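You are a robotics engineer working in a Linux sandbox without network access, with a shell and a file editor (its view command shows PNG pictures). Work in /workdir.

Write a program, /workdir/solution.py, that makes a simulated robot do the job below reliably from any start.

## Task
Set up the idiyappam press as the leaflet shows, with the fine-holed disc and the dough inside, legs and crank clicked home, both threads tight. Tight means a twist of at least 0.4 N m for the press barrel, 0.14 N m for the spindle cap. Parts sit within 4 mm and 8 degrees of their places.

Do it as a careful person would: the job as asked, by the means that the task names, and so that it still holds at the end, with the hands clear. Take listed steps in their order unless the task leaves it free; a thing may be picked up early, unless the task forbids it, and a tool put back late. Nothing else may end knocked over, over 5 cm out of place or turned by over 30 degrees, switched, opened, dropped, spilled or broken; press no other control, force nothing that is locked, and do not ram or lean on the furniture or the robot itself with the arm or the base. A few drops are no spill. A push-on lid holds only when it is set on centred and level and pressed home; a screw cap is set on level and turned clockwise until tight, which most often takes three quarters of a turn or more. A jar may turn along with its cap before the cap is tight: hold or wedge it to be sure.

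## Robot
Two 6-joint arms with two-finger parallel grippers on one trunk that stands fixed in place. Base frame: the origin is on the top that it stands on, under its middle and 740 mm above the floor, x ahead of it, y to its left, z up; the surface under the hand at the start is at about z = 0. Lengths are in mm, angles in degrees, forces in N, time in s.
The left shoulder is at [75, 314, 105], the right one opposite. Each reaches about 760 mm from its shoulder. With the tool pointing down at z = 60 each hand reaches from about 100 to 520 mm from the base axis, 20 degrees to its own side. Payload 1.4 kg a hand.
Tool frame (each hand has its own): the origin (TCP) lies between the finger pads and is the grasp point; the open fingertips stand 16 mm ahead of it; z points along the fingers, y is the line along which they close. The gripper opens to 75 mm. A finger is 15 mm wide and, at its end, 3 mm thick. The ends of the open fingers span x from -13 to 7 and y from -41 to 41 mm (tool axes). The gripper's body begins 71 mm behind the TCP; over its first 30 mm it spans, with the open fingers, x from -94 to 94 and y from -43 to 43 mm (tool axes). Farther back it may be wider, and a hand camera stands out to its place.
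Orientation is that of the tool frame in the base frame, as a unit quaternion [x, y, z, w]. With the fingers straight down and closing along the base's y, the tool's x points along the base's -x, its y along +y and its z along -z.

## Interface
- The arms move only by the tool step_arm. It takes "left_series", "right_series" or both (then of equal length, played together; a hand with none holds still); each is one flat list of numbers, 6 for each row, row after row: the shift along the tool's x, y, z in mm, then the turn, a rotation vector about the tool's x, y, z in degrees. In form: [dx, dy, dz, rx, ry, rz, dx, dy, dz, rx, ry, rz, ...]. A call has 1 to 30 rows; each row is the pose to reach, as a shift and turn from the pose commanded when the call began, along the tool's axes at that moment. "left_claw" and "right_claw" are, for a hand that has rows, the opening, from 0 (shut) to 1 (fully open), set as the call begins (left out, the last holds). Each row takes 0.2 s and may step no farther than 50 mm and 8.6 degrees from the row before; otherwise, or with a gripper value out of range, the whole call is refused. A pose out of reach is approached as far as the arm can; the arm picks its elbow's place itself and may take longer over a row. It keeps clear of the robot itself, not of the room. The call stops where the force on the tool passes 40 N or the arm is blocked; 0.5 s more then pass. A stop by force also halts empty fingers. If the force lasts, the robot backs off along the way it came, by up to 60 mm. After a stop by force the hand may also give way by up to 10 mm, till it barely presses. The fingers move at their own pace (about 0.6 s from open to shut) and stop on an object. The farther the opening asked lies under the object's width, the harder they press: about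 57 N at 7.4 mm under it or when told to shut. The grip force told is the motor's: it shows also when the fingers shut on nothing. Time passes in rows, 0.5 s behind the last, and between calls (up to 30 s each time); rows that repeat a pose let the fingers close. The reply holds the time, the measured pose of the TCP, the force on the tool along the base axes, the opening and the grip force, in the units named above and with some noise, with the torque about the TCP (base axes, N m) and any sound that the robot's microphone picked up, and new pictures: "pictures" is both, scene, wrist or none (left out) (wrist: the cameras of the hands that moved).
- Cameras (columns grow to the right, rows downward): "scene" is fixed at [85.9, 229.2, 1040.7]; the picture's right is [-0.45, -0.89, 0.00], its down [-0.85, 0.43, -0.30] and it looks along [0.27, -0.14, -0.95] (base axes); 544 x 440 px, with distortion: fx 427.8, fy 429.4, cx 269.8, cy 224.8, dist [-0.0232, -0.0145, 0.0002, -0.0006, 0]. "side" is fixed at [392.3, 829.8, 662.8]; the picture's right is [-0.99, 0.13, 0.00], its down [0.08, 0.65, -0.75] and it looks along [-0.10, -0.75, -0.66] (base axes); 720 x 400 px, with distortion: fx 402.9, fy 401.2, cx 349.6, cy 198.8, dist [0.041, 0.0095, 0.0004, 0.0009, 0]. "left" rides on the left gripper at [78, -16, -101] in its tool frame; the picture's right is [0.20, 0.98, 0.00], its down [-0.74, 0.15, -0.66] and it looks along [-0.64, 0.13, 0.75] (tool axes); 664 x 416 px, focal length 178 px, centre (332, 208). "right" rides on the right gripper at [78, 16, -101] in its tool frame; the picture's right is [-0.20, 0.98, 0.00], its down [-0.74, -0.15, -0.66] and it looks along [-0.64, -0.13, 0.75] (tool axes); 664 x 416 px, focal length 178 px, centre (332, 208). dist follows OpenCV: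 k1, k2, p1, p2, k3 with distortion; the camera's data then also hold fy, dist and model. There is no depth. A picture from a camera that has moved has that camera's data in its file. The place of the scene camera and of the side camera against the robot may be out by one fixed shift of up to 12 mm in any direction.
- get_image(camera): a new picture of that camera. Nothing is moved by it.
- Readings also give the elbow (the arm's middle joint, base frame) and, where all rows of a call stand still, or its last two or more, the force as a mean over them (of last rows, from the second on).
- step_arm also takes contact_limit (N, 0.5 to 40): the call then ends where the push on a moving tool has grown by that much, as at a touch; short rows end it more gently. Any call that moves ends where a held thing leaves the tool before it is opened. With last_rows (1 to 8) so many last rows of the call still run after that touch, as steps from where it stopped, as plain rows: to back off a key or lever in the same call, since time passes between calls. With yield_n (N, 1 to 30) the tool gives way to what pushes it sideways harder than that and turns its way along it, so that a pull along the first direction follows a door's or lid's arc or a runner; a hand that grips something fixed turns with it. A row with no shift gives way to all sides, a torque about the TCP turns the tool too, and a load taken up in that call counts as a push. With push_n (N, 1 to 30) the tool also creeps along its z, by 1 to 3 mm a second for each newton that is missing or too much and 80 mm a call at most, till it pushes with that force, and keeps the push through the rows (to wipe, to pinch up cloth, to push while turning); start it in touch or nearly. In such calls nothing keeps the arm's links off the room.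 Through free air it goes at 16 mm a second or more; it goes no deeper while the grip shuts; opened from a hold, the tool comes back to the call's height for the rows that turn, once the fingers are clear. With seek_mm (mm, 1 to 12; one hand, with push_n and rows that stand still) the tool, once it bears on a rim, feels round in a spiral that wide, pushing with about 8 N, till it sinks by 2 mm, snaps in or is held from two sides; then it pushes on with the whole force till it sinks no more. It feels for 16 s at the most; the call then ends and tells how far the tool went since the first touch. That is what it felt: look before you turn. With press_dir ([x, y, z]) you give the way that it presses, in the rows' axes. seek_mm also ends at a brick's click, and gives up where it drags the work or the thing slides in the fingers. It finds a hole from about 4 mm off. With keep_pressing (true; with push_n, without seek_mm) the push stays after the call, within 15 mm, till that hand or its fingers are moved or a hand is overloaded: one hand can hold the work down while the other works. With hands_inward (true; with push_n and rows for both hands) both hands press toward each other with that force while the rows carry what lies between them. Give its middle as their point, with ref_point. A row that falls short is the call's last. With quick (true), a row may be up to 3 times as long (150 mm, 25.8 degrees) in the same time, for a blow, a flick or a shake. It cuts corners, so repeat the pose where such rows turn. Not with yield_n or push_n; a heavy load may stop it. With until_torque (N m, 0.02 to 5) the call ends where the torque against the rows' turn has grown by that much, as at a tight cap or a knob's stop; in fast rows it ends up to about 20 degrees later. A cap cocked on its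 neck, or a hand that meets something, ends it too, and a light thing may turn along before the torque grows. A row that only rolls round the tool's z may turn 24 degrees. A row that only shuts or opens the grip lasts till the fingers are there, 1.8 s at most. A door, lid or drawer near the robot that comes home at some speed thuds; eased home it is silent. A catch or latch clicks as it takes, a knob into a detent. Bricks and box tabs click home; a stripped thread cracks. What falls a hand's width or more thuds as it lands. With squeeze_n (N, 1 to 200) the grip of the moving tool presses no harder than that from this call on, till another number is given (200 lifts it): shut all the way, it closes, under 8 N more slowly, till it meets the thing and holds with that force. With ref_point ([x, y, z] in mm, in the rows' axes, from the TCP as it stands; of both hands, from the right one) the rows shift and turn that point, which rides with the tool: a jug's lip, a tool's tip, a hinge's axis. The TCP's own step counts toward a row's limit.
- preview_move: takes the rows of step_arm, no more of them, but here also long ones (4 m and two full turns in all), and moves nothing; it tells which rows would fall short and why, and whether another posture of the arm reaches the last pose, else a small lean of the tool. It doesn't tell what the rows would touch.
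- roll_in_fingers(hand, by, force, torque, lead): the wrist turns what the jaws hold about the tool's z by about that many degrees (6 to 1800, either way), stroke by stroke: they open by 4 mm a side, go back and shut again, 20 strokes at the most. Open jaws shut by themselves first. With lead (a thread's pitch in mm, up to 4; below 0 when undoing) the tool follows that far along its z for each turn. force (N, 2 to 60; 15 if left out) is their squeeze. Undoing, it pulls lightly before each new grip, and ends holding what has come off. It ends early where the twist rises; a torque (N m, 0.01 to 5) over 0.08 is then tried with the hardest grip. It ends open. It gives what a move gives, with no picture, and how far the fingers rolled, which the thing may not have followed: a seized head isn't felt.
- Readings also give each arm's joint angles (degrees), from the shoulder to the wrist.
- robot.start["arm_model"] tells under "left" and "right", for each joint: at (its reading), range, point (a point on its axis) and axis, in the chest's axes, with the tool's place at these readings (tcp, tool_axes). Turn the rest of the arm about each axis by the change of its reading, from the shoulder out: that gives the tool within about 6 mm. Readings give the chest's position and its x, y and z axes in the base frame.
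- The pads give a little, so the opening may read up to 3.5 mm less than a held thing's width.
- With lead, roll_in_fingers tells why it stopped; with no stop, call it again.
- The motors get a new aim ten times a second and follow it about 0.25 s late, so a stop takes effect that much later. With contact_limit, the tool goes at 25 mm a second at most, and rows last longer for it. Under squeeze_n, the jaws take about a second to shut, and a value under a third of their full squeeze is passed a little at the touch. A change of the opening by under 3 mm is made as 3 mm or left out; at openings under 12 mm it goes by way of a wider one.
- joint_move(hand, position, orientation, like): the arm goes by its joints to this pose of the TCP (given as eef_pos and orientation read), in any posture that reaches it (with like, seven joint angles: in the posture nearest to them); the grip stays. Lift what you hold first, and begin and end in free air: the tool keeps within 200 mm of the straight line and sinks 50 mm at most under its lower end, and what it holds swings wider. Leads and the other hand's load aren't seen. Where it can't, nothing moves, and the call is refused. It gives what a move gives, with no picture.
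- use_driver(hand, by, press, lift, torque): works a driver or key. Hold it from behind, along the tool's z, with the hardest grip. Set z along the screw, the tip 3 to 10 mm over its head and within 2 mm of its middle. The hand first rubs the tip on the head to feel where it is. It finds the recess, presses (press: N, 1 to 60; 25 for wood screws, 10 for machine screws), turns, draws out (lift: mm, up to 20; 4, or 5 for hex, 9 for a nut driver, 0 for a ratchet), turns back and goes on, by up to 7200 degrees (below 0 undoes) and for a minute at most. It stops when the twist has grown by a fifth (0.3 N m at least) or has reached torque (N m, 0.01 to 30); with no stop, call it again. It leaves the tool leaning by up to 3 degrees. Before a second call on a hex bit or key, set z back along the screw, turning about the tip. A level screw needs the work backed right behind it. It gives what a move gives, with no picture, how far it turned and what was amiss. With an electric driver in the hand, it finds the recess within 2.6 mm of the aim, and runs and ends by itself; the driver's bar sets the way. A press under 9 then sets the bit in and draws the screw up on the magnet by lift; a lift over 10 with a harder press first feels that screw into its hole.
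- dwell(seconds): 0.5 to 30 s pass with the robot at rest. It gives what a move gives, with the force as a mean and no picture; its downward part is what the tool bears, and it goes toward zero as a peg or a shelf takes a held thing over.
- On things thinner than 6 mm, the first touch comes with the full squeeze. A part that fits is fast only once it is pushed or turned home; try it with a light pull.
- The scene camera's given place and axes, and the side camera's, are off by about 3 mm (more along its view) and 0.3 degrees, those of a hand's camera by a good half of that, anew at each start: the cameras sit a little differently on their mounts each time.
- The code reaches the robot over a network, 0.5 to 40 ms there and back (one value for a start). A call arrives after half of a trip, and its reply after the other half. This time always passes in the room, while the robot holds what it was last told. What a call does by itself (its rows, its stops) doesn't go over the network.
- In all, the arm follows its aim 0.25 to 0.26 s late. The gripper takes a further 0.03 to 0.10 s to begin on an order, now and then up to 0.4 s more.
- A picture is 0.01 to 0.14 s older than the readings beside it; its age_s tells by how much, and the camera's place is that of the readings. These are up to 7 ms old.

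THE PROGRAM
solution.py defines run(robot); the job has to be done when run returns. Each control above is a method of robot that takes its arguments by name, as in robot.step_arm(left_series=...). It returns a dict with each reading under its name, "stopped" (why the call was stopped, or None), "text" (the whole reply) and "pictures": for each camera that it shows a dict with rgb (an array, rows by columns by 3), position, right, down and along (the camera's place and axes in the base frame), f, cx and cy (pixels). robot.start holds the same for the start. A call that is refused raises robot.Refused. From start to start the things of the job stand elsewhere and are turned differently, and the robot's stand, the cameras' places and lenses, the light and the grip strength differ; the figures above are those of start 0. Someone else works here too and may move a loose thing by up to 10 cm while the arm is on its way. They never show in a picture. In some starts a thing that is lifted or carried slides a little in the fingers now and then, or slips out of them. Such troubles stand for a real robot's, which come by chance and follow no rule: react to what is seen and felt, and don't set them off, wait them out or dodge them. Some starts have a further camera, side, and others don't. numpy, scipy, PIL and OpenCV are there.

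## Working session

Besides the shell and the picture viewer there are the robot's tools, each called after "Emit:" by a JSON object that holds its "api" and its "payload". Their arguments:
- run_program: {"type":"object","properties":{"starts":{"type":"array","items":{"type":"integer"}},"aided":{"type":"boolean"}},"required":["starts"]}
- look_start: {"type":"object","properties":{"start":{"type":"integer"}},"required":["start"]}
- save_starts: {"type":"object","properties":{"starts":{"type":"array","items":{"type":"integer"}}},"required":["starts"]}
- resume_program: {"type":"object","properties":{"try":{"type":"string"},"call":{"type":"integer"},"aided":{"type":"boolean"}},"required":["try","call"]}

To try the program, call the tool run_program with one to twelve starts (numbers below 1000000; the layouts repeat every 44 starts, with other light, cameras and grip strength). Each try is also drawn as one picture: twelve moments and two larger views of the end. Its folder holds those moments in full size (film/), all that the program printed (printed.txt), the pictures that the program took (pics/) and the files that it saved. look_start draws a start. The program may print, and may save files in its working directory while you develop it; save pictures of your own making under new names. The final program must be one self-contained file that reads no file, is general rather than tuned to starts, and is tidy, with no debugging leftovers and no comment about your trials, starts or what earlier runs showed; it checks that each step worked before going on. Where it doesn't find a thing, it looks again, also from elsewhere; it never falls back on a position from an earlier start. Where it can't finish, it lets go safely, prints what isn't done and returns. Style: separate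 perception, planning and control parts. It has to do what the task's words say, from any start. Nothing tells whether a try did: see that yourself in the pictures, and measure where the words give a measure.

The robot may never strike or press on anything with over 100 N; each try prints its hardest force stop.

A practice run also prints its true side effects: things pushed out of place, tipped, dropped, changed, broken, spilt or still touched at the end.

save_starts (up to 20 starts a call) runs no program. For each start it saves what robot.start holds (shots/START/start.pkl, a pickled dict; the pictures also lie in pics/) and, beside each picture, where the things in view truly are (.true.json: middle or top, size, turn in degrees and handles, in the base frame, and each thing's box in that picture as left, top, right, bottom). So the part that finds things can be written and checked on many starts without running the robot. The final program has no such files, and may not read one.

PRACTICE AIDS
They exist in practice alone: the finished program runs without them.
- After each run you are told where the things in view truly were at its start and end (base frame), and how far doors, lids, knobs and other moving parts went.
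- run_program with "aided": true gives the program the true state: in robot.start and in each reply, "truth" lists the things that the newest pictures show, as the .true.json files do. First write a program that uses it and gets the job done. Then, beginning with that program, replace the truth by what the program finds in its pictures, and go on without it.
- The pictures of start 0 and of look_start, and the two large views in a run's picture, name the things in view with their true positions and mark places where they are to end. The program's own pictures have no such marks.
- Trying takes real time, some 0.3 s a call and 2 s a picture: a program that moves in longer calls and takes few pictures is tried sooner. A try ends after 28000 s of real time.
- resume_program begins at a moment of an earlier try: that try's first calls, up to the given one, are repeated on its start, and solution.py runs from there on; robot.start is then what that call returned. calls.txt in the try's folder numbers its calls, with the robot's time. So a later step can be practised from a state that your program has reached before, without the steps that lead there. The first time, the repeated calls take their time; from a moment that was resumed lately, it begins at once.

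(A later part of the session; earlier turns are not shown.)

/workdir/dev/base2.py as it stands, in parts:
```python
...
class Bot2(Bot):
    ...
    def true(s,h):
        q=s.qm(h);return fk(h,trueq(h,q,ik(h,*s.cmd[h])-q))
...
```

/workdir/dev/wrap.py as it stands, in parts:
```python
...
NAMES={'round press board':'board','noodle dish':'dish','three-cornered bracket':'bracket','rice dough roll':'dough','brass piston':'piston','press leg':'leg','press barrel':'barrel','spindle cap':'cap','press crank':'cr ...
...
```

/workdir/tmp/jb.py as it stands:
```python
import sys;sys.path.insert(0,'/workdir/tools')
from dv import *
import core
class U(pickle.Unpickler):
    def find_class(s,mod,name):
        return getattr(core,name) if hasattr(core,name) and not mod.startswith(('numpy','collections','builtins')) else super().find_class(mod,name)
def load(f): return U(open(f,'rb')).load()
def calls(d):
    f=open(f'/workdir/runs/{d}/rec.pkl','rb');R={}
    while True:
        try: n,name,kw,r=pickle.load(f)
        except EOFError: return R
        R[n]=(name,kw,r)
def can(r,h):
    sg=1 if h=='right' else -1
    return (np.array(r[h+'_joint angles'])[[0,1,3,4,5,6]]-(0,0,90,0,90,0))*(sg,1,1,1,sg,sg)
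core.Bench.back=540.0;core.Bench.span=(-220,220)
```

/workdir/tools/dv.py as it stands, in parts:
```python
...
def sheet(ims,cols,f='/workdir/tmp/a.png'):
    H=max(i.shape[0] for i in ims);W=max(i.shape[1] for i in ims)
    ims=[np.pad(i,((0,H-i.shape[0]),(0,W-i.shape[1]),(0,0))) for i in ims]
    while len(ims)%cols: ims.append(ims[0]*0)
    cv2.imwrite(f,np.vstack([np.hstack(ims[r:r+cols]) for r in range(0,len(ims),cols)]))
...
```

Emit:
{"api": "run_program", "payload": {"starts": [20,21,22,23,24,25], "aided": true}}

```text
start 20: the program ran to its end; ended at 1051 s after 642 calls; force stops 0; side effects: none; picture: runs/040_start20/film.png
truly, at the start (base frame, mm): round press board middle [283.0, -85.0, 10.0], turned -92.0 degrees; noodle dish middle [228.0, 266.0, 14.0], turned -81.0 degrees; three-cornered bracket middle [258.0, 116.0, 15.0], turned -81.0 degrees; fine-holed disc middle [204.0, -333.0, 16.0], turned -86.0 degrees; rice dough roll middle [288.0, -239.0, 31.0], turned -86.0 degrees; brass piston middle [289.0, -317.0, 16.0], turned -86.0 degrees; press leg middle [361.0, 308.0, 54.0], turned -81.0 degrees; press leg middle [370.0, 254.0, 54.0], turned -81.0 degrees; press leg middle [379.0, 200.0, 54.0], turned -81.0 degrees; press barrel middle [375.0, -257.0, 44.0], turned -86.0 degrees; spindle cap middle [383.0, -371.0, 39.0], turned -86.0 degrees; press crank middle [296.0, -424.0, 23.0], turned -86.0 degrees; dark tray middle [296.0, -347.0, 7.0], turned -86.0 degrees; dark tray middle [281.0, 189.0, 10.0], turned -81.0 degrees; star-holed disc middle [199.0, -253.0, 16.0], turned -86.0 degrees; slotted disc middle [210.0, -413.0, 16.0], turned -86.0 degrees
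truly, at the end (base frame, mm): round press board middle [284.0, -86.0, 10.0], turned -94.0 degrees; noodle dish middle [283.0, -85.0, 30.0], turned 155.0 degrees; three-cornered bracket middle [299.0, -87.0, 101.0], turned -95.0 degrees; fine-holed disc middle [284.0, -86.0, 97.0], turned -89.0 degrees; rice dough roll middle [285.0, -85.0, 126.0], turned -57.0 degrees; brass piston middle [284.0, -86.0, 165.0], turned -52.0 degrees; press leg middle [346.0, -91.0, 54.0], turned -138.0 degrees; press leg middle [256.0, -31.0, 54.0], turned -134.0 degrees; press leg middle [249.0, -138.0, 54.0], turned -132.0 degrees; press barrel middle [281.0, -107.0, 139.0], turned -96.0 degrees; spindle cap middle [284.0, -86.0, 204.0], turned -44.0 degrees; press crank middle [310.0, -95.0, 246.0], turned -18.0 degrees; slotted disc middle [210.0, -413.0, 16.0], turned -86.0 degrees; dark tray middle [296.0, -347.0, 7.0], turned -86.0 degrees; star-holed disc middle [199.0, -253.0, 16.0], turned -86.0 degrees
SLID? 400 dough [ 0.4  0.3 -6.9] 0
SLID? 403 dough [ 0.3  0.4 -7.4] 0
The press is set up.

start 21: the program ran to its end; ended at 1099 s after 679 calls; force stops 0; side effects: none; picture: runs/040_start21/film.png
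truly, at the start (base frame, mm): round press board middle [355.0, 84.0, 10.0], turned -86.0 degrees; noodle dish middle [309.0, 454.0, 14.0], turned -88.0 degrees; three-cornered bracket middle [319.0, 301.0, 15.0], turned -88.0 degrees; fine-holed disc middle [233.0, -173.0, 16.0], turned -93.0 degrees; rice dough roll middle [328.0, -90.0, 31.0], turned -93.0 degrees; brass piston middle [318.0, -168.0, 16.0], turned -93.0 degrees; press leg middle [446.0, 478.0, 54.0], turned -88.0 degrees; press leg middle [448.0, 423.0, 54.0], turned -88.0 degrees; press leg middle [450.0, 368.0, 54.0], turned -88.0 degrees; press barrel middle [411.0, -119.0, 44.0], turned -93.0 degrees; spindle cap middle [405.0, -233.0, 39.0], turned -93.0 degrees; press crank middle [312.0, -275.0, 23.0], turned -93.0 degrees; dark tray middle [322.0, -198.0, 7.0], turned -93.0 degrees; slotted disc middle [228.0, -253.0, 16.0], turned -93.0 degrees; dark tray middle [352.0, 370.0, 10.0], turned -88.0 degrees; star-holed disc middle [237.0, -93.0, 16.0], turned -93.0 degrees
truly, at the end (base frame, mm): round press board middle [354.0, 85.0, 10.0], turned -92.0 degrees; noodle dish middle [354.0, 86.0, 30.0], turned -147.0 degrees; three-cornered bracket middle [369.0, 85.0, 101.0], turned -92.0 degrees; fine-holed disc middle [353.0, 86.0, 97.0], turned -66.0 degrees; rice dough roll middle [353.0, 87.0, 126.0], turned -74.0 degrees; brass piston middle [354.0, 86.0, 165.0], turned -53.0 degrees; press leg middle [416.0, 83.0, 54.0], turned -165.0 degrees; press leg middle [321.0, 33.0, 54.0], turned -139.0 degrees; press leg middle [325.0, 140.0, 54.0], turned -137.0 degrees; press barrel middle [351.0, 65.0, 139.0], turned -97.0 degrees; spindle cap middle [354.0, 86.0, 204.0], turned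 -52.0 degrees; press crank middle [353.0, 59.0, 246.0], turned -91.0 degrees; slotted disc middle [228.0, -253.0, 16.0], turned -93.0 degrees; dark tray middle [352.0, 370.0, 10.0], turned -88.0 degrees
SLID? 163 dish [ 0.1 -0.7 -7.8] 3
The press is set up.

start 22: the program ran to its end; ended at 1304 s after 740 calls; force stops 0; side effects: none; picture: runs/040_start22/film.png
truly, at the start (base frame, mm): round press board middle [365.0, 75.0, 10.0], turned -81.0 degrees; noodle dish middle [283.0, 448.0, 14.0], turned -99.0 degrees; three-cornered bracket middle [263.0, 296.0, 15.0], turned -99.0 degrees; fine-holed disc middle [259.0, -169.0, 16.0], turned -95.0 degrees; rice dough roll middle [357.0, -90.0, 31.0], turned -95.0 degrees; brass piston middle [345.0, -167.0, 16.0], turned -95.0 degrees; press leg middle [422.0, 445.0, 54.0], turned -99.0 degrees; press leg middle [413.0, 391.0, 54.0], turned -99.0 degrees; press leg middle [404.0, 337.0, 54.0], turned -99.0 degrees; press barrel middle [439.0, -121.0, 44.0], turned -95.0 degrees; spindle cap middle [429.0, -234.0, 39.0], turned -95.0 degrees; press crank middle [335.0, -274.0, 23.0], turned -95.0 degrees; dark tray middle [308.0, 358.0, 10.0], turned -99.0 degrees; dark tray middle [347.0, -197.0, 7.0], turned -95.0 degrees; slotted disc middle [252.0, -249.0, 16.0], turned -95.0 degrees; star-holed disc middle [266.0, -90.0, 16.0], turned -95.0 degrees
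truly, at the end (base frame, mm): round press board middle [363.0, 73.0, 10.0], turned -82.0 degrees; noodle dish middle [361.0, 74.0, 30.0], turned -141.0 degrees; three-cornered bracket middle [378.0, 75.0, 101.0], turned -83.0 degrees; fine-holed disc middle [362.0, 74.0, 97.0], turned -68.0 degrees; rice dough roll middle [361.0, 73.0, 126.0], turned -85.0 degrees; brass piston middle [363.0, 72.0, 165.0], turned -75.0 degrees; press leg middle [325.0, 122.0, 54.0], turned -156.0 degrees; press leg middle [339.0, 16.0, 54.0], turned -160.0 degrees; press leg middle [424.0, 81.0, 54.0], turned -135.0 degrees; press barrel middle [364.0, 52.0, 139.0], turned -86.0 degrees; spindle cap middle [362.0, 73.0, 204.0], turned -53.0 degrees; press crank middle [366.0, 46.0, 246.0], turned -82.0 degrees; dark tray middle [308.0, 358.0, 10.0], turned -99.0 degrees; slotted disc middle [252.0, -249.0, 16.0], turned -95.0 degrees
Setback (set in the bracket): stopped in row 6 (left hand): the held thing left the tool; the commanded pose is now the measured one
Setback (set in the dough): the dough is not where it was
SLID? 540 cap [ 0.4  0.1 -6.3] 1
SLID? 544 cap [ 1.3 -0.3 -4.9] 0
The press is set up.

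start 23: the program ran to its end; ended at 1156 s after 685 calls; force stops 0; side effects: none; picture: runs/040_start23/film.png
truly, at the start (base frame, mm): round press board middle [315.0, -192.0, 10.0], turned -82.0 degrees; noodle dish middle [279.0, 214.0, 14.0], turned -100.0 degrees; three-cornered bracket middle [259.0, 62.0, 15.0], turned -100.0 degrees; fine-holed disc middle [231.0, -439.0, 16.0], turned -96.0 degrees; rice dough roll middle [330.0, -361.0, 31.0], turned -96.0 degrees; brass piston middle [316.0, -438.0, 16.0], turned -96.0 degrees; press leg middle [419.0, 210.0, 54.0], turned -100.0 degrees; press leg middle [409.0, 156.0, 54.0], turned -100.0 degrees; press leg middle [400.0, 101.0, 54.0], turned -100.0 degrees; press barrel middle [412.0, -395.0, 44.0], turned -96.0 degrees; spindle cap middle [399.0, -508.0, 39.0], turned -96.0 degrees; press crank middle [304.0, -545.0, 23.0], turned -96.0 degrees; slotted disc middle [222.0, -518.0, 16.0], turned -96.0 degrees; dark tray middle [304.0, 123.0, 10.0], turned -100.0 degrees; dark tray middle [318.0, -469.0, 7.0], turned -96.0 degrees; star-holed disc middle [240.0, -359.0, 16.0], turned -96.0 degrees
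truly, at the end (base frame, mm): round press board middle [316.0, -194.0, 10.0], turned -85.0 degrees; noodle dish middle [317.0, -194.0, 30.0], turned -84.0 degrees; three-cornered bracket middle [331.0, -193.0, 101.0], turned -85.0 degrees; fine-holed disc middle [316.0, -194.0, 97.0], turned -35.0 degrees; rice dough roll middle [317.0, -194.0, 126.0], turned -58.0 degrees; brass piston middle [316.0, -195.0, 165.0], turned -29.0 degrees; press leg middle [280.0, -143.0, 54.0], turned -152.0 degrees; press leg middle [290.0, -250.0, 54.0], turned -173.0 degrees; press leg middle [377.0, -188.0, 54.0], turned -132.0 degrees; press barrel middle [316.0, -216.0, 139.0], turned -89.0 degrees; spindle cap middle [316.0, -194.0, 204.0], turned -42.0 degrees; press crank middle [340.0, -208.0, 246.0], turned -30.0 degrees; slotted disc middle [222.0, -518.0, 16.0], turned -96.0 degrees; star-holed disc middle [240.0, -359.0, 16.0], turned -96.0 degrees; dark tray middle [318.0, -469.0, 7.0], turned -96.0 degrees
SLID? 152 dish [ 2.3 -1.4 -6.8] 2
Setback (set in the bracket): stopped in row 5 (right hand): the held thing left the tool; the commanded pose is now the measured one
The press is set up.

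start 24: the program ran to its end; ended at 1201 s after 724 calls; force stops 0; side effects: none; picture: runs/040_start24/film.png
truly, at the start (base frame, mm): round press board middle [341.0, 140.0, 10.0], turned -91.0 degrees; noodle dish middle [266.0, 556.0, 14.0], turned -89.0 degrees; three-cornered bracket middle [274.0, 403.0, 15.0], turned -89.0 degrees; fine-holed disc middle [258.0, -88.0, 16.0], turned -91.0 degrees; rice dough roll middle [349.0, -1.0, 31.0], turned -91.0 degrees; brass piston middle [343.0, -79.0, 16.0], turned -91.0 degrees; press leg middle [403.0, 578.0, 54.0], turned -89.0 degrees; press leg middle [404.0, 523.0, 54.0], turned -89.0 degrees; press leg middle [405.0, 468.0, 54.0], turned -89.0 degrees; press barrel middle [434.0, -27.0, 44.0], turned -91.0 degrees; spindle cap middle [432.0, -140.0, 39.0], turned -91.0 degrees; press crank middle [342.0, -186.0, 23.0], turned -91.0 degrees; dark tray middle [307.0, 471.0, 10.0], turned -89.0 degrees; slotted disc middle [257.0, -168.0, 16.0], turned -91.0 degrees; dark tray middle [348.0, -109.0, 7.0], turned -91.0 degrees; star-holed disc middle [259.0, -8.0, 16.0], turned -91.0 degrees
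truly, at the end (base frame, mm): round press board middle [338.0, 138.0, 10.0], turned -92.0 degrees; noodle dish middle [339.0, 140.0, 30.0], turned -158.0 degrees; three-cornered bracket middle [353.0, 137.0, 101.0], turned -92.0 degrees; fine-holed disc middle [338.0, 138.0, 97.0], turned -60.0 degrees; rice dough roll middle [339.0, 137.0, 126.0], turned -120.0 degrees; brass piston middle [338.0, 138.0, 165.0], turned -67.0 degrees; press leg middle [400.0, 136.0, 54.0], turned -155.0 degrees; press leg middle [309.0, 193.0, 54.0], turned -148.0 degrees; press leg middle [306.0, 86.0, 54.0], turned -153.0 degrees; press barrel middle [335.0, 117.0, 139.0], turned -97.0 degrees; spindle cap middle [338.0, 138.0, 204.0], turned -91.0 degrees; press crank middle [337.0, 111.0, 246.0], turned -92.0 degrees; dark tray middle [307.0, 471.0, 10.0], turned -89.0 degrees
Setback (set in leg 3): stopped in row 6 (left hand): the held thing left the tool; the commanded pose is now the measured one
Setback (set in the barrel): stopped in row 6 (left hand): the held thing left the tool; the commanded pose is now the measured one
The press is set up.

start 25: the program ran to its end; ended at 1039 s after 643 calls; force stops 0; side effects: none; picture: runs/040_start25/film.png
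truly, at the start (base frame, mm): round press board middle [329.0, 159.0, 10.0], turned -102.0 degrees; noodle dish middle [314.0, 523.0, 14.0], turned -89.0 degrees; three-cornered bracket middle [322.0, 370.0, 15.0], turned -89.0 degrees; fine-holed disc middle [259.0, -90.0, 16.0], turned -93.0 degrees; rice dough roll middle [353.0, -6.0, 31.0], turned -93.0 degrees; brass piston middle [344.0, -84.0, 16.0], turned -93.0 degrees; press leg middle [452.0, 545.0, 54.0], turned -89.0 degrees; press leg middle [453.0, 490.0, 54.0], turned -89.0 degrees; press leg middle [453.0, 435.0, 54.0], turned -89.0 degrees; press barrel middle [437.0, -35.0, 44.0], turned -93.0 degrees; spindle cap middle [431.0, -148.0, 39.0], turned -93.0 degrees; press crank middle [339.0, -191.0, 23.0], turned -93.0 degrees; slotted disc middle [255.0, -170.0, 16.0], turned -93.0 degrees; dark tray middle [348.0, -114.0, 7.0], turned -93.0 degrees; dark tray middle [355.0, 439.0, 10.0], turned -89.0 degrees; star-holed disc middle [263.0, -10.0, 16.0], turned -93.0 degrees
truly, at the end (base frame, mm): round press board middle [326.0, 162.0, 10.0], turned -108.0 degrees; noodle dish middle [326.0, 162.0, 30.0], turned -165.0 degrees; three-cornered bracket middle [341.0, 157.0, 101.0], turned -108.0 degrees; fine-holed disc middle [326.0, 161.0, 97.0], turned -63.0 degrees; rice dough roll middle [325.0, 163.0, 126.0], turned -87.0 degrees; brass piston middle [326.0, 162.0, 165.0], turned -53.0 degrees; press leg middle [386.0, 143.0, 54.0], turned -139.0 degrees; press leg middle [313.0, 222.0, 54.0], turned -125.0 degrees; press leg middle [281.0, 120.0, 54.0], turned -155.0 degrees; press barrel middle [318.0, 142.0, 139.0], turned -112.0 degrees; spindle cap middle [326.0, 162.0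, 204.0], turned -86.0 degrees; press crank middle [318.0, 136.0, 246.0], turned -108.0 degrees; dark tray middle [355.0, 439.0, 10.0], turned -89.0 degrees
The press is set up.
```

```bash
cd /workdir && for s in 20 25; do awk '/=== STEP .* barrel/{c++} /=== STEP .* dough/{c=0} c==2' runs/040_start$s/out.txt | grep press | tail -14 | cut -c1-150; echo; done
```

```text
 374  press 4.5 hd 83.19 lag 1.02 miss [-0.5  1.5 -0.3] z 171.19 F [1.  0.8 5.3] M 0.09 gap 47.3
 375  press 4.5 hd 75.19 lag 1.23 miss [0.1 1.  0.1] z 171.25 F [2.4 2.2 6.5] M 0.1 gap 47.3
 376  press 4.5 hd 67.19 lag 0.84 miss [ 0.4  0.4 -0.2] z 171.08 F [2.7 1.7 7.8] M 0.07 gap 47.3
 377  press 4.5 hd 59.19 lag 0.95 miss [ 0.6  0.1 -0.1] z 170.98 F [2.2 1.5 6.9] M 0.1 gap 47.3
 378  press 4.5 hd 51.19 lag 1.21 miss [0.6 0.3 0. ] z 171.02 F [2.  1.5 7. ] M 0.08 gap 47.3
 379  press 4.5 hd 43.19 lag 1.13 miss [-0.   0.9 -0.1] z 170.93 F [1.3 0.4 4.5] M 0.16 gap 47.3
 380  press 4.5 hd 35.19 lag 2.14 miss [ 0.6  0.1 -0. ] z 170.91 F [2.1 0.8 6.4] M 0.28 gap 47.3
 381  press 18.0 hd 33.19 lag 2.33 miss [-0.6 -0.4 -1.6] z 169.29 F [ 0.9 -0.2 17.5] M 0.36 gap 47.3
 382  press 18.0 hd 31.19 lag 2.96 miss [-0.2 -0.6 -0. ] z 169.28 F [ 1.  -0.4 18.6] M 0.43 gap 47.3
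 383  press 18.0 hd 29.19 lag 3.57 miss [-0.4 -0.3 -0.1] z 169.21 F [ 1.6 -1.  17.8] M 0.51 gap 47.3
 384  press 18.0 hd 27.19 lag 4.17 miss [-0.2 -0.4 -0. ] z 169.18 F [ 2.2 -0.6 18.4] M 0.65 gap 47.3
 385  press 18.0 hd 25.19 lag 4.62 miss [-1.5  0.4 -0.3] z 168.91 F [ 1.7 -1.1 18.8] M 0.67 gap 47.3
 386  press 0.0 hd 29.8 lag -0.12 miss [ 2.2 -0.   1.8] z 170.73 F [-0.2  0.   0.7] M -0.03 gap 47.3
 389  sight_press 0.39 board@[280.9 -92.7   0. ] err[-3.1 -6.7  0. ] yaw-0.6 tilt 0.0/0 | barrel@[281.5 -93.6  99. ] err[-2.7 -8.   0. ] yaw-5.2 tilt 

 376  press 4.5 hd -12.33 lag 0.54 miss [ 0.4 -0.7 -0.1] z 168.87 F [ 3.3 -2.   6.5] M 0.12 gap 47.2
 377  press 4.5 hd -20.33 lag 0.86 miss [ 0.4 -1.  -0. ] z 168.86 F [ 1.4 -2.2  5.5] M 0.15 gap 47.2
 378  press 4.5 hd -28.33 lag 1.53 miss [ 0.5 -0.8  0.1] z 168.98 F [ 1.5 -2.3  6.9] M 0.27 gap 47.2
 379  press 18.0 hd -30.33 lag 1.91 miss [-1.2  0.6 -1.4] z 167.56 F [ 0.5 -1.  16.7] M 0.31 gap 47.2
 380  press 18.0 hd -32.33 lag 2.2 miss [-1.1  0.8 -0.2] z 167.34 F [ 0.4 -3.1 20.4] M 0.42 gap 47.2
 381  press 18.0 hd -34.33 lag 2.77 miss [-1.2  0.7  0.1] z 167.41 F [ 0.8 -3.1 19.3] M 0.49 gap 47.2
 382  press 18.0 hd -36.33 lag 2.87 miss [-0.9  1.2 -1.4] z 165.98 F [-2.4 -1.9 15.4] M 0.49 gap 47.2
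 383  press 18.0 hd -38.33 lag 3.85 miss [-1.   1.5  1. ] z 166.98 F [-1.2 -2.4 18.7] M 0.64 gap 47.2
 384  press 18.0 hd -40.33 lag 4.13 miss [-1.   2.4 -0.1] z 166.87 F [-1.1 -2.  18.2] M 0.68 gap 47.2
 385  press 18.0 hd -42.33 lag 2.92 miss [-1.7  2.9 -1.5] z 165.39 F [-1.6 -1.6 16.7] M 0.47 gap 47.2
 386  press 18.0 hd -44.33 lag 3.44 miss [-1.9  3.1  0.8] z 166.18 F [-0.7 -2.2 18.8] M 0.57 gap 46.8
 387  press 18.0 hd -46.33 lag 4.57 miss [-2.   3.4 -1.3] z 164.84 F [-2.4 -1.9 16.1] M 0.71 gap 46.8
 388  press 0.0 hd -41.76 lag 0.14 miss [ 1.3 -1.6  4.2] z 169.03 F [-1.4  0.6  2.4] M 0.03 gap 46.8
 391  sight_press 0.66 board@[317.1 162.9  -0. ] err[-10.9   1.9  -0. ] yaw0.0 tilt 0.0/0 | barrel@[316.8 162.8  99. ] err[-11.6   1.6   0. ] yaw-9.7 
```

View /workdir/runs/040_start25/film.png

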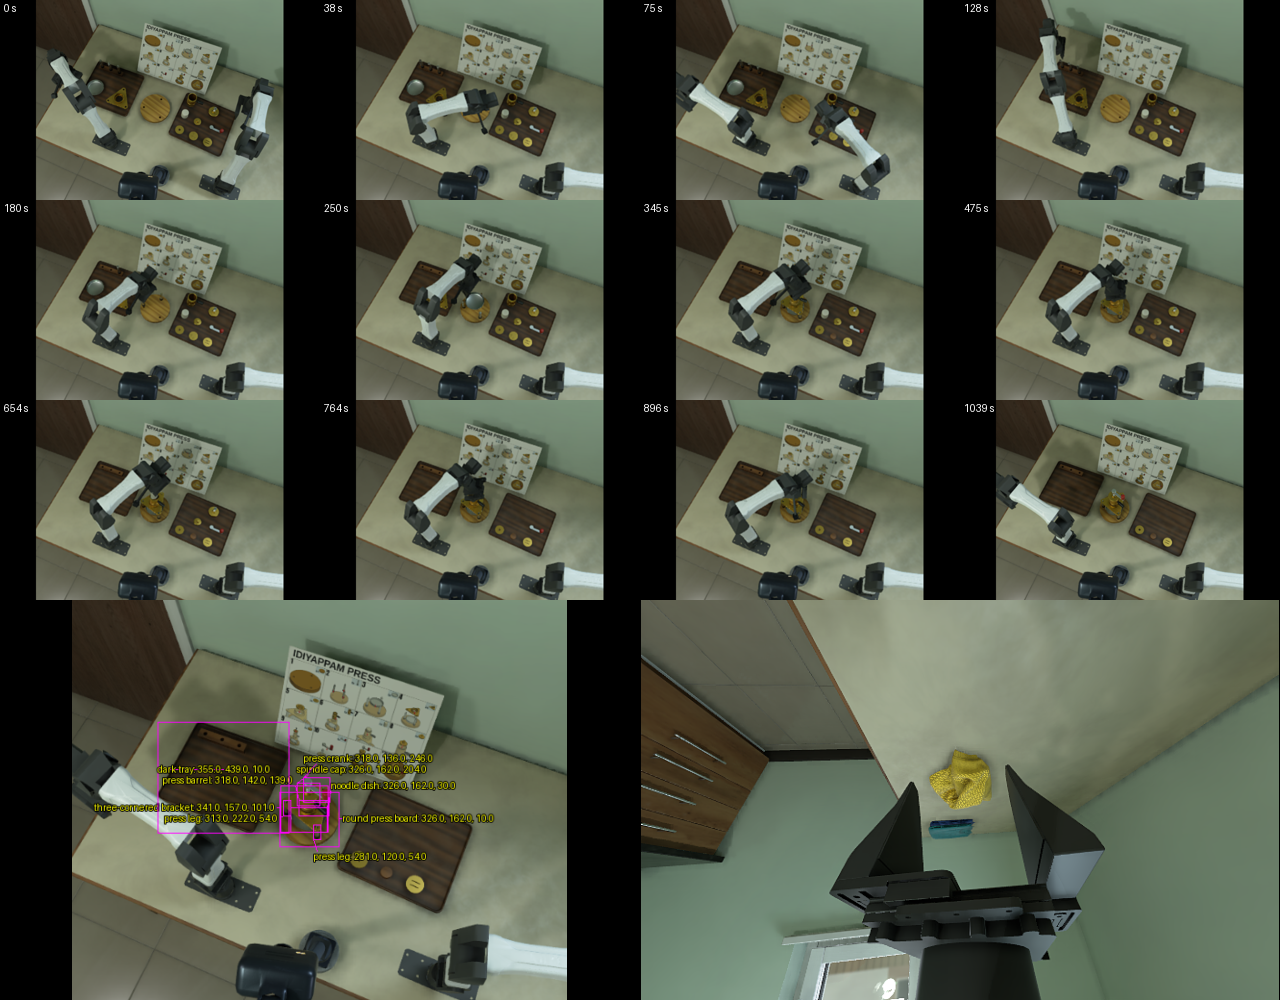

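Emit:
{"api": "run_program", "payload": {"starts": [26,27,28,29,30,31], "aided": true}}

```text
start 26: the program ran to its end; ended at 1252 s after 741 calls; force stops 0; side effects: none; picture: runs/041_start26/film.png
truly, at the start (base frame, mm): round press board middle [310.0, 179.0, 10.0], turned -97.0 degrees; noodle dish middle [294.0, 553.0, 14.0], turned -84.0 degrees; three-cornered bracket middle [315.0, 401.0, 15.0], turned -84.0 degrees; fine-holed disc middle [260.0, -104.0, 16.0], turned -85.0 degrees; rice dough roll middle [343.0, -10.0, 31.0], turned -85.0 degrees; brass piston middle [344.0, -88.0, 16.0], turned -85.0 degrees; press leg middle [429.0, 587.0, 54.0], turned -84.0 degrees; press leg middle [434.0, 532.0, 54.0], turned -84.0 degrees; press leg middle [440.0, 478.0, 54.0], turned -84.0 degrees; press barrel middle [430.0, -27.0, 44.0], turned -85.0 degrees; spindle cap middle [439.0, -140.0, 39.0], turned -85.0 degrees; press crank middle [353.0, -195.0, 23.0], turned -85.0 degrees; slotted disc middle [267.0, -184.0, 16.0], turned -85.0 degrees; dark tray middle [352.0, -117.0, 7.0], turned -85.0 degrees; dark tray middle [342.0, 472.0, 10.0], turned -84.0 degrees; star-holed disc middle [254.0, -25.0, 16.0], turned -85.0 degrees
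truly, at the end (base frame, mm): round press board middle [308.0, 178.0, 10.0], turned -99.0 degrees; noodle dish middle [309.0, 178.0, 30.0], turned -158.0 degrees; three-cornered bracket middle [323.0, 175.0, 101.0], turned -100.0 degrees; fine-holed disc middle [307.0, 178.0, 97.0], turned -51.0 degrees; rice dough roll middle [308.0, 178.0, 126.0], turned -64.0 degrees; brass piston middle [308.0, 177.0, 165.0], turned -58.0 degrees; press leg middle [369.0, 168.0, 54.0], turned -133.0 degrees; press leg middle [286.0, 236.0, 54.0], turned -121.0 degrees; press leg middle [269.0, 130.0, 54.0], turned -159.0 degrees; press barrel middle [303.0, 157.0, 139.0], turned -103.0 degrees; spindle cap middle [308.0, 177.0, 204.0], turned -79.0 degrees; press crank middle [334.0, 186.0, 246.0], turned 17.0 degrees; dark tray middle [342.0, 472.0, 10.0], turned -84.0 degrees; slotted disc middle [267.0, -184.0, 16.0], turned -85.0 degrees
Setback (set in the dish): the dish sits off its place
Setback (set in the crank): the crank is not where it was
The press is set up.

start 27: the program ran to its end; ended at 49 s after 34 calls; force stops 8, the hardest at 45 N; side effects: none; picture: runs/041_start27/film.png
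truly, at the start (base frame, mm): round press board middle [437.0, 289.0, 10.0], turned -139.0 degrees; noodle dish middle [675.0, 608.0, 14.0], turned -152.0 degrees; three-cornered bracket middle [543.0, 531.0, 15.0], turned -152.0 degrees; fine-holed disc middle [195.0, 182.0, 16.0], turned -137.0 degrees; rice dough roll middle [320.0, 176.0, 31.0], turned -137.0 degrees; brass piston middle [260.0, 126.0, 16.0], turned -137.0 degrees; press leg middle [757.0, 495.0, 54.0], turned -152.0 degrees; press leg middle [709.0, 469.0, 54.0], turned -152.0 degrees; press leg middle [660.0, 444.0, 54.0], turned -152.0 degrees; press barrel middle [360.0, 97.0, 44.0], turned -137.0 degrees; spindle cap middle [277.0, 20.0, 39.0], turned -137.0 degrees; press crank middle [181.0, 54.0, 23.0], turned -137.0 degrees; dark tray middle [241.0, 102.0, 7.0], turned -137.0 degrees; star-holed disc middle [253.0, 236.0, 16.0], turned -137.0 degrees; slotted disc middle [136.0, 128.0, 16.0], turned -137.0 degrees
truly, at the end (base frame, mm): round press board middle [437.0, 289.0, 10.0], turned -139.0 degrees; noodle dish middle [675.0, 608.0, 14.0], turned -152.0 degrees; three-cornered bracket middle [543.0, 531.0, 15.0], turned -152.0 degrees; fine-holed disc middle [195.0, 182.0, 16.0], turned -137.0 degrees; rice dough roll middle [320.0, 176.0, 31.0], turned -137.0 degrees; brass piston middle [260.0, 126.0, 16.0], turned -137.0 degrees; press leg middle [757.0, 495.0, 54.0], turned -152.0 degrees; press leg middle [709.0, 469.0, 54.0], turned -152.0 degrees; press leg middle [660.0, 444.0, 54.0], turned -152.0 degrees; press barrel middle [360.0, 97.0, 44.0], turned -137.0 degrees; spindle cap middle [277.0, 20.0, 39.0], turned -137.0 degrees; press crank middle [181.0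, 54.0, 23.0], turned -137.0 degrees; star-holed disc middle [253.0, 236.0, 16.0], turned -137.0 degrees
Setback (look over the table): stopped in row 4 (right hand): the arm was blocked (forearm on something outside); the commanded pose is now the measured one
Setback (look over the table): stopped in row 3 (right hand): the arm was blocked (forearm on something outside); the commanded pose is now the measured one
Setback (look over the table): stopped in row 4 (right hand): the arm was blocked; the commanded pose is now the measured one
Setback (look over the table): stopped in row 6 (right hand): the force on the tool passed its limit at 40 N (the readings are from after the stop); the commanded pose is now the measured one
Setback (look over the table): stopped in row 4 (right hand): the force on the tool passed its limit at 40 N (the readings are from after the stop); the commanded pose is now the measured one
Setback (look over the table): stopped in row 7 (right hand): the force on the tool passed its limit at 40 N (the readings are from after the stop); the commanded pose is now the measured one
Setback (look over the table): stopped in row 3 (right hand): the force on the tool passed its limit at 40 N (the readings are from after the stop); the commanded pose is now the measured one
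Setback (look over the table): stopped in row 6 (right hand): the force on the tool passed its limit at 40 N (the readings are from after the stop); the commanded pose is now the measured one
Not done: look over the table, set in leg 1, set in leg 2, set in leg 3, set in the dish, set in the bracket, set in the disc, set in the barrel, screw the barrel tight, set in the dough, set in the piston, set in the cap, screw the cap tight, set in the crank

start 28: the program ran to its end; ended at 1158 s after 688 calls; force stops 0; side effects: none; picture: runs/041_start28/film.png
truly, at the start (base frame, mm): round press board middle [352.0, 169.0, 10.0], turned -90.0 degrees; noodle dish middle [291.0, 549.0, 14.0], turned -92.0 degrees; three-cornered bracket middle [292.0, 395.0, 15.0], turned -92.0 degrees; fine-holed disc middle [244.0, -95.0, 16.0], turned -94.0 degrees; rice dough roll middle [339.0, -12.0, 31.0], turned -94.0 degrees; brass piston middle [329.0, -90.0, 16.0], turned -94.0 degrees; press leg middle [429.0, 565.0, 54.0], turned -92.0 degrees; press leg middle [428.0, 510.0, 54.0], turned -92.0 degrees; press leg middle [426.0, 455.0, 54.0], turned -92.0 degrees; press barrel middle [423.0, -42.0, 44.0], turned -94.0 degrees; spindle cap middle [416.0, -155.0, 39.0], turned -94.0 degrees; press crank middle [323.0, -197.0, 23.0], turned -94.0 degrees; dark tray middle [329.0, 462.0, 10.0], turned -92.0 degrees; dark tray middle [333.0, -120.0, 7.0], turned -94.0 degrees; slotted disc middle [239.0, -174.0, 16.0], turned -94.0 degrees; star-holed disc middle [249.0, -15.0, 16.0], turned -94.0 degrees
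truly, at the end (base frame, mm): round press board middle [351.0, 168.0, 10.0], turned -93.0 degrees; noodle dish middle [351.0, 170.0, 30.0], turned -168.0 degrees; three-cornered bracket middle [366.0, 167.0, 101.0], turned -94.0 degrees; fine-holed disc middle [350.0, 168.0, 97.0], turned -56.0 degrees; rice dough roll middle [350.0, 168.0, 126.0], turned -70.0 degrees; brass piston middle [350.0, 168.0, 165.0], turned -63.0 degrees; press leg middle [323.0, 223.0, 54.0], turned -148.0 degrees; press leg middle [317.0, 116.0, 54.0], turned -146.0 degrees; press leg middle [413.0, 164.0, 54.0], turned -139.0 degrees; press barrel middle [348.0, 147.0, 139.0], turned -97.0 degrees; spindle cap middle [350.0, 168.0, 204.0], turned -84.0 degrees; press crank middle [349.0, 141.0, 246.0], turned -93.0 degrees; dark tray middle [329.0, 462.0, 10.0], turned -92.0 degrees; slotted disc middle [239.0, -174.0, 16.0], turned -94.0 degrees
Setback (set in the crank): the crank is not where it was
The press is set up.

start 29: the program ran to its end; ended at 1188 s after 700 calls; force stops 0; side effects: none; picture: runs/041_start29/film.png
truly, at the start (base frame, mm): round press board middle [360.0, 63.0, 10.0], turned -74.0 degrees; noodle dish middle [276.0, 466.0, 14.0], turned -103.0 degrees; three-cornered bracket middle [248.0, 316.0, 15.0], turned -103.0 degrees; fine-holed disc middle [244.0, -189.0, 16.0], turned -93.0 degrees; rice dough roll middle [337.0, -105.0, 31.0], turned -93.0 degrees; brass piston middle [329.0, -183.0, 16.0], turned -93.0 degrees; press leg middle [415.0, 455.0, 54.0], turned -103.0 degrees; press leg middle [403.0, 402.0, 54.0], turned -103.0 degrees; press leg middle [391.0, 348.0, 54.0], turned -103.0 degrees;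 press barrel middle [421.0, -133.0, 44.0], turned -93.0 degrees; spindle cap middle [416.0, -247.0, 39.0], turned -93.0 degrees; press crank middle [324.0, -290.0, 23.0], turned -93.0 degrees; dark tray middle [333.0, -213.0, 7.0], turned -93.0 degrees; dark tray middle [297.0, 375.0, 10.0], turned -103.0 degrees; slotted disc middle [240.0, -269.0, 16.0], turned -93.0 degrees; star-holed disc middle [247.0, -109.0, 16.0], turned -93.0 degrees
truly, at the end (base frame, mm): round press board middle [359.0, 63.0, 10.0], turned -76.0 degrees; noodle dish middle [358.0, 63.0, 30.0], turned 137.0 degrees; three-cornered bracket middle [355.0, 48.0, 101.0], turned 164.0 degrees; fine-holed disc middle [359.0, 62.0, 97.0], turned -75.0 degrees; rice dough roll middle [360.0, 65.0, 126.0], turned -79.0 degrees; brass piston middle [359.0, 63.0, 165.0], turned -63.0 degrees; press leg middle [316.0, 107.0, 54.0], turned -164.0 degrees; press leg middle [343.0, 3.0, 54.0], turned -151.0 degrees; press leg middle [420.0, 78.0, 54.0], turned -143.0 degrees; press barrel middle [363.0, 42.0, 139.0], turned -79.0 degrees; spindle cap middle [359.0, 63.0, 204.0], turned -51.0 degrees; press crank middle [366.0, 37.0, 246.0], turned -75.0 degrees; dark tray middle [297.0, 375.0, 10.0], turned -103.0 degrees; slotted disc middle [240.0, -269.0, 16.0], turned -93.0 degrees
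Setback (set in the piston): stopped in row 6 (left hand): the held thing left the tool; the commanded pose is now the measured one
The press is set up.

start 30: the program ran to its end; ended at 1033 s after 637 calls; force stops 0; side effects: none; picture: runs/041_start30/film.png
truly, at the start (base frame, mm): round press board middle [329.0, 150.0, 10.0], turned -90.0 degrees; noodle dish middle [278.0, 538.0, 14.0], turned -101.0 degrees; three-cornered bracket middle [254.0, 386.0, 15.0], turned -101.0 degrees; fine-holed disc middle [240.0, -89.0, 16.0], turned -89.0 degrees; rice dough roll middle [328.0, 1.0, 31.0], turned -89.0 degrees; brass piston middle [325.0, -77.0, 16.0], turned -89.0 degrees; press leg middle [417.0, 531.0, 54.0], turned -101.0 degrees; press leg middle [407.0, 477.0, 54.0], turned -101.0 degrees; press leg middle [396.0, 423.0, 54.0], turned -101.0 degrees; press barrel middle [414.0, -21.0, 44.0], turned -89.0 degrees; spindle cap middle [416.0, -135.0, 39.0], turned -89.0 degrees; press crank middle [327.0, -184.0, 23.0], turned -89.0 degrees; dark tray middle [301.0, 447.0, 10.0], turned -101.0 degrees; slotted disc middle [242.0, -169.0, 16.0], turned -89.0 degrees; dark tray middle [330.0, -107.0, 7.0], turned -89.0 degrees; star-holed disc middle [238.0, -9.0, 16.0], turned -89.0 degrees
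truly, at the end (base frame, mm): round press board middle [329.0, 150.0, 10.0], turned -91.0 degrees; noodle dish middle [329.0, 152.0, 30.0], turned -165.0 degrees; three-cornered bracket middle [320.0, 137.0, 101.0], turned 148.0 degrees; fine-holed disc middle [328.0, 149.0, 97.0], turned -55.0 degrees; rice dough roll middle [328.0, 150.0, 126.0], turned -71.0 degrees; brass piston middle [328.0, 150.0, 165.0], turned -64.0 degrees; press leg middle [299.0, 205.0, 54.0], turned -159.0 degrees; press leg middle [296.0, 98.0, 54.0], turned -156.0 degrees; press leg middle [391.0, 149.0, 54.0], turned -133.0 degrees; press barrel middle [327.0, 129.0, 139.0], turned -94.0 degrees; spindle cap middle [328.0, 150.0, 204.0], turned -82.0 degrees; press crank middle [329.0, 123.0, 246.0], turned -89.0 degrees; dark tray middle [301.0, 447.0, 10.0], turned -101.0 degrees
The press is set up.

start 31: the program ran to its end; ended at 1147 s after 681 calls; force stops 0; side effects: none; picture: runs/041_start31/film.png
truly, at the start (base frame, mm): round press board middle [320.0, -134.0, 10.0], turned -83.0 degrees; noodle dish middle [299.0, 256.0, 14.0], turned -90.0 degrees; three-cornered bracket middle [305.0, 103.0, 15.0], turned -90.0 degrees; fine-holed disc middle [255.0, -382.0, 16.0], turned -94.0 degrees; rice dough roll middle [350.0, -300.0, 31.0], turned -94.0 degrees; brass piston middle [340.0, -377.0, 16.0], turned -94.0 degrees; press leg middle [438.0, 275.0, 54.0], turned -90.0 degrees; press leg middle [437.0, 220.0, 54.0], turned -90.0 degrees; press leg middle [437.0, 165.0, 54.0], turned -90.0 degrees; press barrel middle [434.0, -330.0, 44.0], turned -94.0 degrees; spindle cap middle [426.0, -443.0, 39.0], turned -94.0 degrees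; press crank middle [333.0, -484.0, 23.0], turned -94.0 degrees; dark tray middle [339.0, 171.0, 10.0], turned -90.0 degrees; dark tray middle [343.0, -407.0, 7.0], turned -94.0 degrees; star-holed disc middle [260.0, -302.0, 16.0], turned -94.0 degrees; slotted disc middle [249.0, -461.0, 16.0], turned -94.0 degrees
truly, at the end (base frame, mm): round press board middle [320.0, -136.0, 10.0], turned -85.0 degrees; noodle dish middle [320.0, -135.0, 30.0], turned -96.0 degrees; three-cornered bracket middle [335.0, -135.0, 101.0], turned -86.0 degrees; fine-holed disc middle [319.0, -136.0, 97.0], turned -41.0 degrees; rice dough roll middle [321.0, -137.0, 126.0], turned -63.0 degrees; brass piston middle [320.0, -136.0, 165.0], turned -48.0 degrees; press leg middle [284.0, -85.0, 54.0], turned -148.0 degrees; press leg middle [294.0, -192.0, 54.0], turned -145.0 degrees; press leg middle [382.0, -131.0, 54.0], turned -141.0 degrees; press barrel middle [320.0, -157.0, 139.0], turned -89.0 degrees; spindle cap middle [320.0, -136.0, 204.0], turned -41.0 degrees; press crank middle [322.0, -163.0, 246.0], turned -86.0 degrees; slotted disc middle [249.0, -461.0, 16.0], turned -94.0 degrees; dark tray middle [343.0, -407.0, 7.0], turned -94.0 degrees; star-holed disc middle [260.0, -302.0, 16.0], turned -94.0 degrees
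Setback (set in the crank): the crank is not where it was
The press is set up.
```

View /workdir/runs/041_start27/film.png

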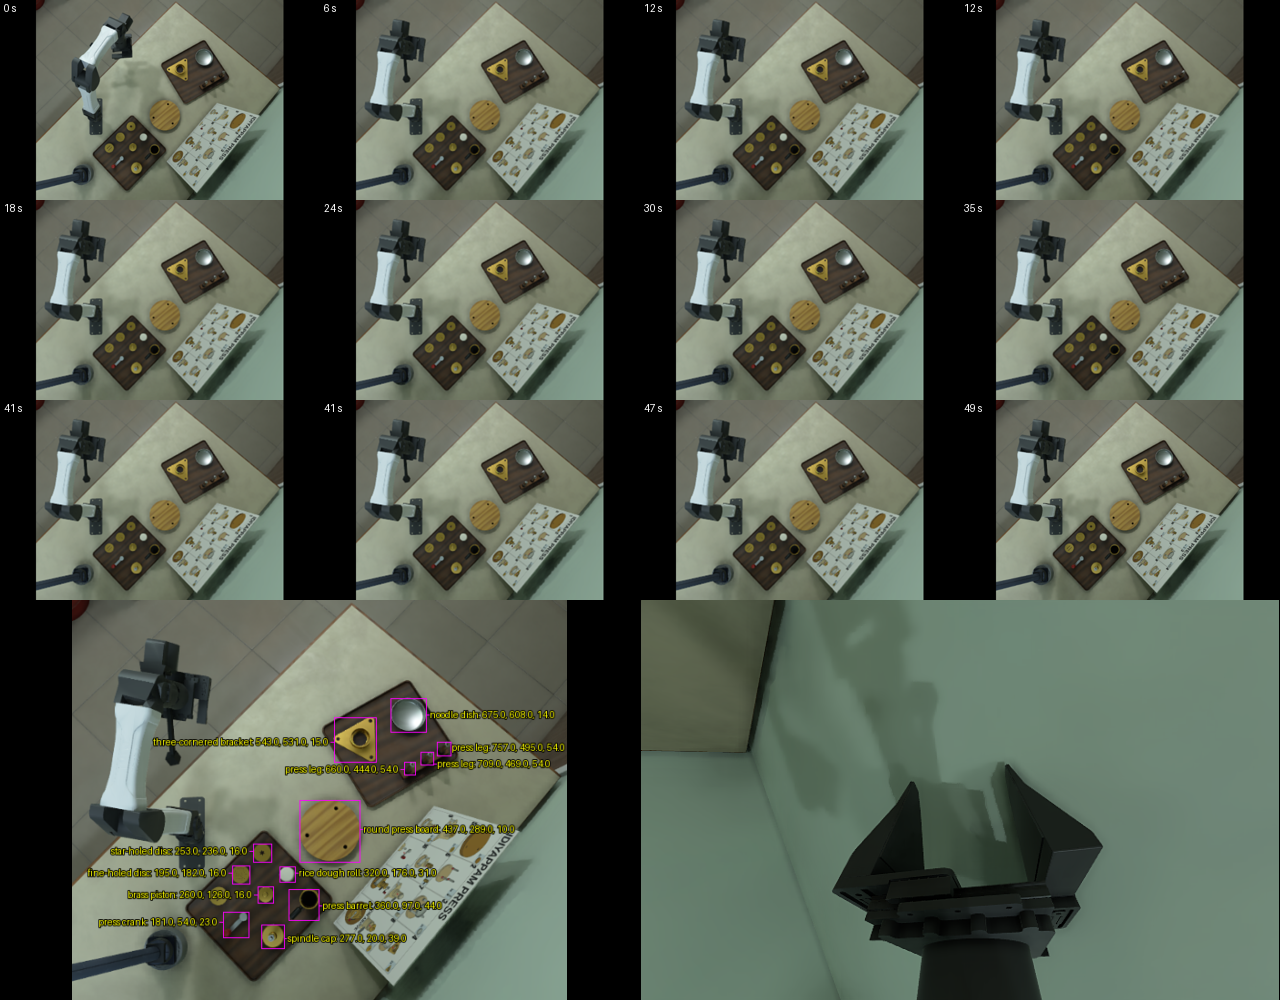

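Emit:
{"api": "save_starts", "payload": {"starts": [27,71,115,159]}}

```text
shots/27: start.pkl, pics/000_scene.true.json, pics/000_right.true.json, pics/000_left.true.json, pics/000_side.true.json
shots/71: start.pkl, pics/000_scene.true.json, pics/000_right.true.json, pics/000_left.true.json, pics/000_side.true.json
shots/115: start.pkl, pics/000_scene.true.json, pics/000_right.true.json, pics/000_left.true.json, pics/000_side.true.json
shots/159: start.pkl, pics/000_scene.true.json, pics/000_right.true.json, pics/000_left.true.json, pics/000_side.true.json
```

```bash
cd /workdir && head -30 runs/041_start27/out.txt | cut -c1-200; ls runs/041_start27 runs/041_start27/pics | head -30
```

```text
   2  travel left [112.7 547.7 230.4] 78 22 gap 75.1
   4  > ['the right forearm leant on something, up to 29 N', 'stops so far: 1', 'stopped in row 4 (right hand): the arm was blocked (forearm on something outside); the commanded pose is now the measur
   4  !!! SETBACK stopped in row 4 (right hand): the arm was blocked (forearm on something outside); the commanded pose is now the measured one
   5  > ['stops so far: 1']
   6  > ['stops so far: 1']
   7  > ['the right forearm leant on something, up to 29 N', 'stops so far: 2', 'stopped in row 3 (right hand): the arm was blocked (forearm on something outside); the commanded pose is now the measur
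   7  !!! SETBACK stopped in row 3 (right hand): the arm was blocked (forearm on something outside); the commanded pose is now the measured one
   8  > ['stops so far: 2']
   9  > ['stops so far: 2']
  10  > ['the right forearm leant on something, up to 18 N', 'stops so far: 3', 'stopped in row 4 (right hand): the arm was blocked; the commanded pose is now the measured one']
  10  !!! SETBACK stopped in row 4 (right hand): the arm was blocked; the commanded pose is now the measured one
  11  > ['stops so far: 3']
  12  > ['stops so far: 3']
  13  > ['stops so far: 4, the hardest at 40 N', 'stopped in row 6 (right hand): the force on the tool passed its limit at 40 N (the readings are from after the stop); the commanded pose is now the me
  13  !!! SETBACK stopped in row 6 (right hand): the force on the tool passed its limit at 40 N (the readings are from after the stop); the commanded pose is now the measured one
  14  > ['stops so far: 4, the hardest at 40 N']
  15  > ['stops so far: 4, the hardest at 40 N']
  16  > ['stops so far: 5, the hardest at 40 N', 'stopped in row 4 (right hand): the force on the tool passed its limit at 40 N (the readings are from after the stop); the commanded pose is now the me
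  16  !!! SETBACK stopped in row 4 (right hand): the force on the tool passed its limit at 40 N (the readings are from after the stop); the commanded pose is now the measured one
  17  > ['stops so far: 5, the hardest at 40 N']
  18  > ['stops so far: 5, the hardest at 40 N']
  19  > ['stops so far: 6, the hardest at 40 N', 'stopped in row 7 (right hand): the force on the tool passed its limit at 40 N (the readings are from after the stop); the commanded pose is now the me
  19  !!! SETBACK stopped in row 7 (right hand): the force on the tool passed its limit at 40 N (the readings are from after the stop); the commanded pose is now the measured one
  20  > ['stops so far: 6, the hardest at 40 N']
  21  > ['stops so far: 6, the hardest at 40 N']
  22  > ['stops so far: 7, the hardest at 40 N', 'stopped in row 3 (right hand): the force on the tool passed its limit at 40 N (the readings are from after the stop); the commanded pose is now the me
  22  !!! SETBACK stopped in row 3 (right hand): the force on the tool passed its limit at 40 N (the readings are from after the stop); the commanded pose is now the measured one
  23  > ['stops so far: 7, the hardest at 40 N']
  24  > ['stops so far: 7, the hardest at 40 N']
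  25  > ['stops so far: 8, the hardest at 40 N', 'stopped in row 6 (right hand): the force on the tool passed its limit at 40 N (the readings are from after the stop); the commanded pose is now the me
runs/041_start27:
calls.txt
film
film.png
out.txt
pics
printed.txt
rec.pkl
solution.py

runs/041_start27/pics:
000_left.json
000_left.png
000_right.json
000_right.png
000_scene.json
000_scene.png
000_side.json
000_side.png
```

```bash
cd /workdir && export OMP_NUM_THREADS=1 && cat > tmp/k1.py <<'E'
import sys;sys.path.insert(0,'tmp')
from jb import *
for s in (27,71,115,159):
    S=pickle.load(open(f'shots/{s}/start.pkl','rb'))
    print(s,list(S['pictures']),{k:S[k] for k in S if k.endswith(('eef_pos','angles'))},S['pictures']['scene']['position'],S['pictures']['scene']['along'],S['pictures']['scene']['right'])
    T={}
    for c in S['pictures']:
        for t in json.load(open(f'shots/{s}/pics/000_{c}.true.json')) if isinstance(json.load(open(f'shots/{s}/pics/000_{c}.true.json')),list) else next(v for v in json.load(open(f'shots/{s}/pics/000_{c}.true.json')).values() if isinstance(v,list)):
            T[t['name'],tuple(t['centre'])]=t
    print([(k[0],k[1],t['yaw'],t['size']) for k,t in T.items() if k[0] not in NAMES or NAMES[k[0]] in('board','tray')])
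S=pickle.load(open('shots/27/start.pkl','rb'))
sheet([np.ascontiguousarray(S['pictures'][c]['rgb'][:,:,::-1]) for c in S['pictures']],2)
E
python tmp/k1.py
```

```text
27 ['scene', 'right', 'left', 'side'] {'left_eef_pos': [188.4, 630.3, 120.7], 'left_joint angles': [-62.2, 21.7, 0.0, 79.7, 77.9, 90.6, -61.8], 'right_eef_pos': [298.0, -243.0, 125.8], 'right_joint angles': [11.2, 4.2, 0.0, 100.2, 76.5, 89.5, 11.0]} [ 398.2  156.2 1190.1] [ 0.01  0.18 -0.98] [ 1.   -0.04  0.  ]
[('round press board', (437.0, 289.0, 10.0), -139.0, [164.0, 164.0, 20.0]), ('dark tray', (241.0, 102.0, 7.0), -137.0, [300.0, 270.0, 14.0])]
71 ['scene', 'right', 'left', 'side'] {'left_eef_pos': [159.6, 540.8, 122.8], 'left_joint angles': [-58.8, 1.7, 0.0, 103.5, 74.7, 90.7, -58.7], 'right_eef_pos': [297.9, -243.0, 125.9], 'right_joint angles': [11.2, 4.2, 0.0, 100.2, 76.5, 89.5, 11.0]} [  33.8  435.8 1116.3] [ 0.39 -0.17 -0.9 ] [-0.4  -0.92  0.  ]
[('round press board', (437.0, 289.0, 10.0), -139.0, [164.0, 164.0, 20.0]), ('dark tray', (241.0, 102.0, 7.0), -137.0, [300.0, 270.0, 14.0])]
115 ['scene', 'right', 'left', 'side'] {'left_eef_pos': [188.4, 630.5, 120.5], 'left_joint angles': [-62.1, 21.8, 0.0, 79.6, 78.0, 90.7, -61.8], 'right_eef_pos': [297.9, -243.3, 125.7], 'right_joint angles': [11.2, 4.2, 0.0, 100.3, 76.5, 89.5, 11.0]} [ 348.2  642.  1154.9] [ 0.07 -0.28 -0.96] [-0.97 -0.24  0.  ]
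[('round press board', (437.0, 289.0, 10.0), -139.0, [164.0, 164.0, 20.0]), ('dark tray', (241.0, 102.0, 7.0), -137.0, [300.0, 270.0, 14.0])]
159 ['scene', 'right', 'left', 'side'] {'left_eef_pos': [188.4, 630.1, 120.6], 'left_joint angles': [-62.1, 21.7, 0.0, 79.7, 77.9, 90.7, -61.8], 'right_eef_pos': [297.9, -243.2, 125.7], 'right_joint angles': [11.2, 4.2, 0.0, 100.3, 76.5, 89.5, 11.0]} [ 329.7  479.8 1192.2] [ 0.1  -0.15 -0.98] [-0.83 -0.56  0.  ]
[('round press board', (437.0, 289.0, 10.0), -139.0, [164.0, 164.0, 20.0]), ('dark tray', (241.0, 102.0, 7.0), -137.0, [300.0, 270.0, 14.0])]
```

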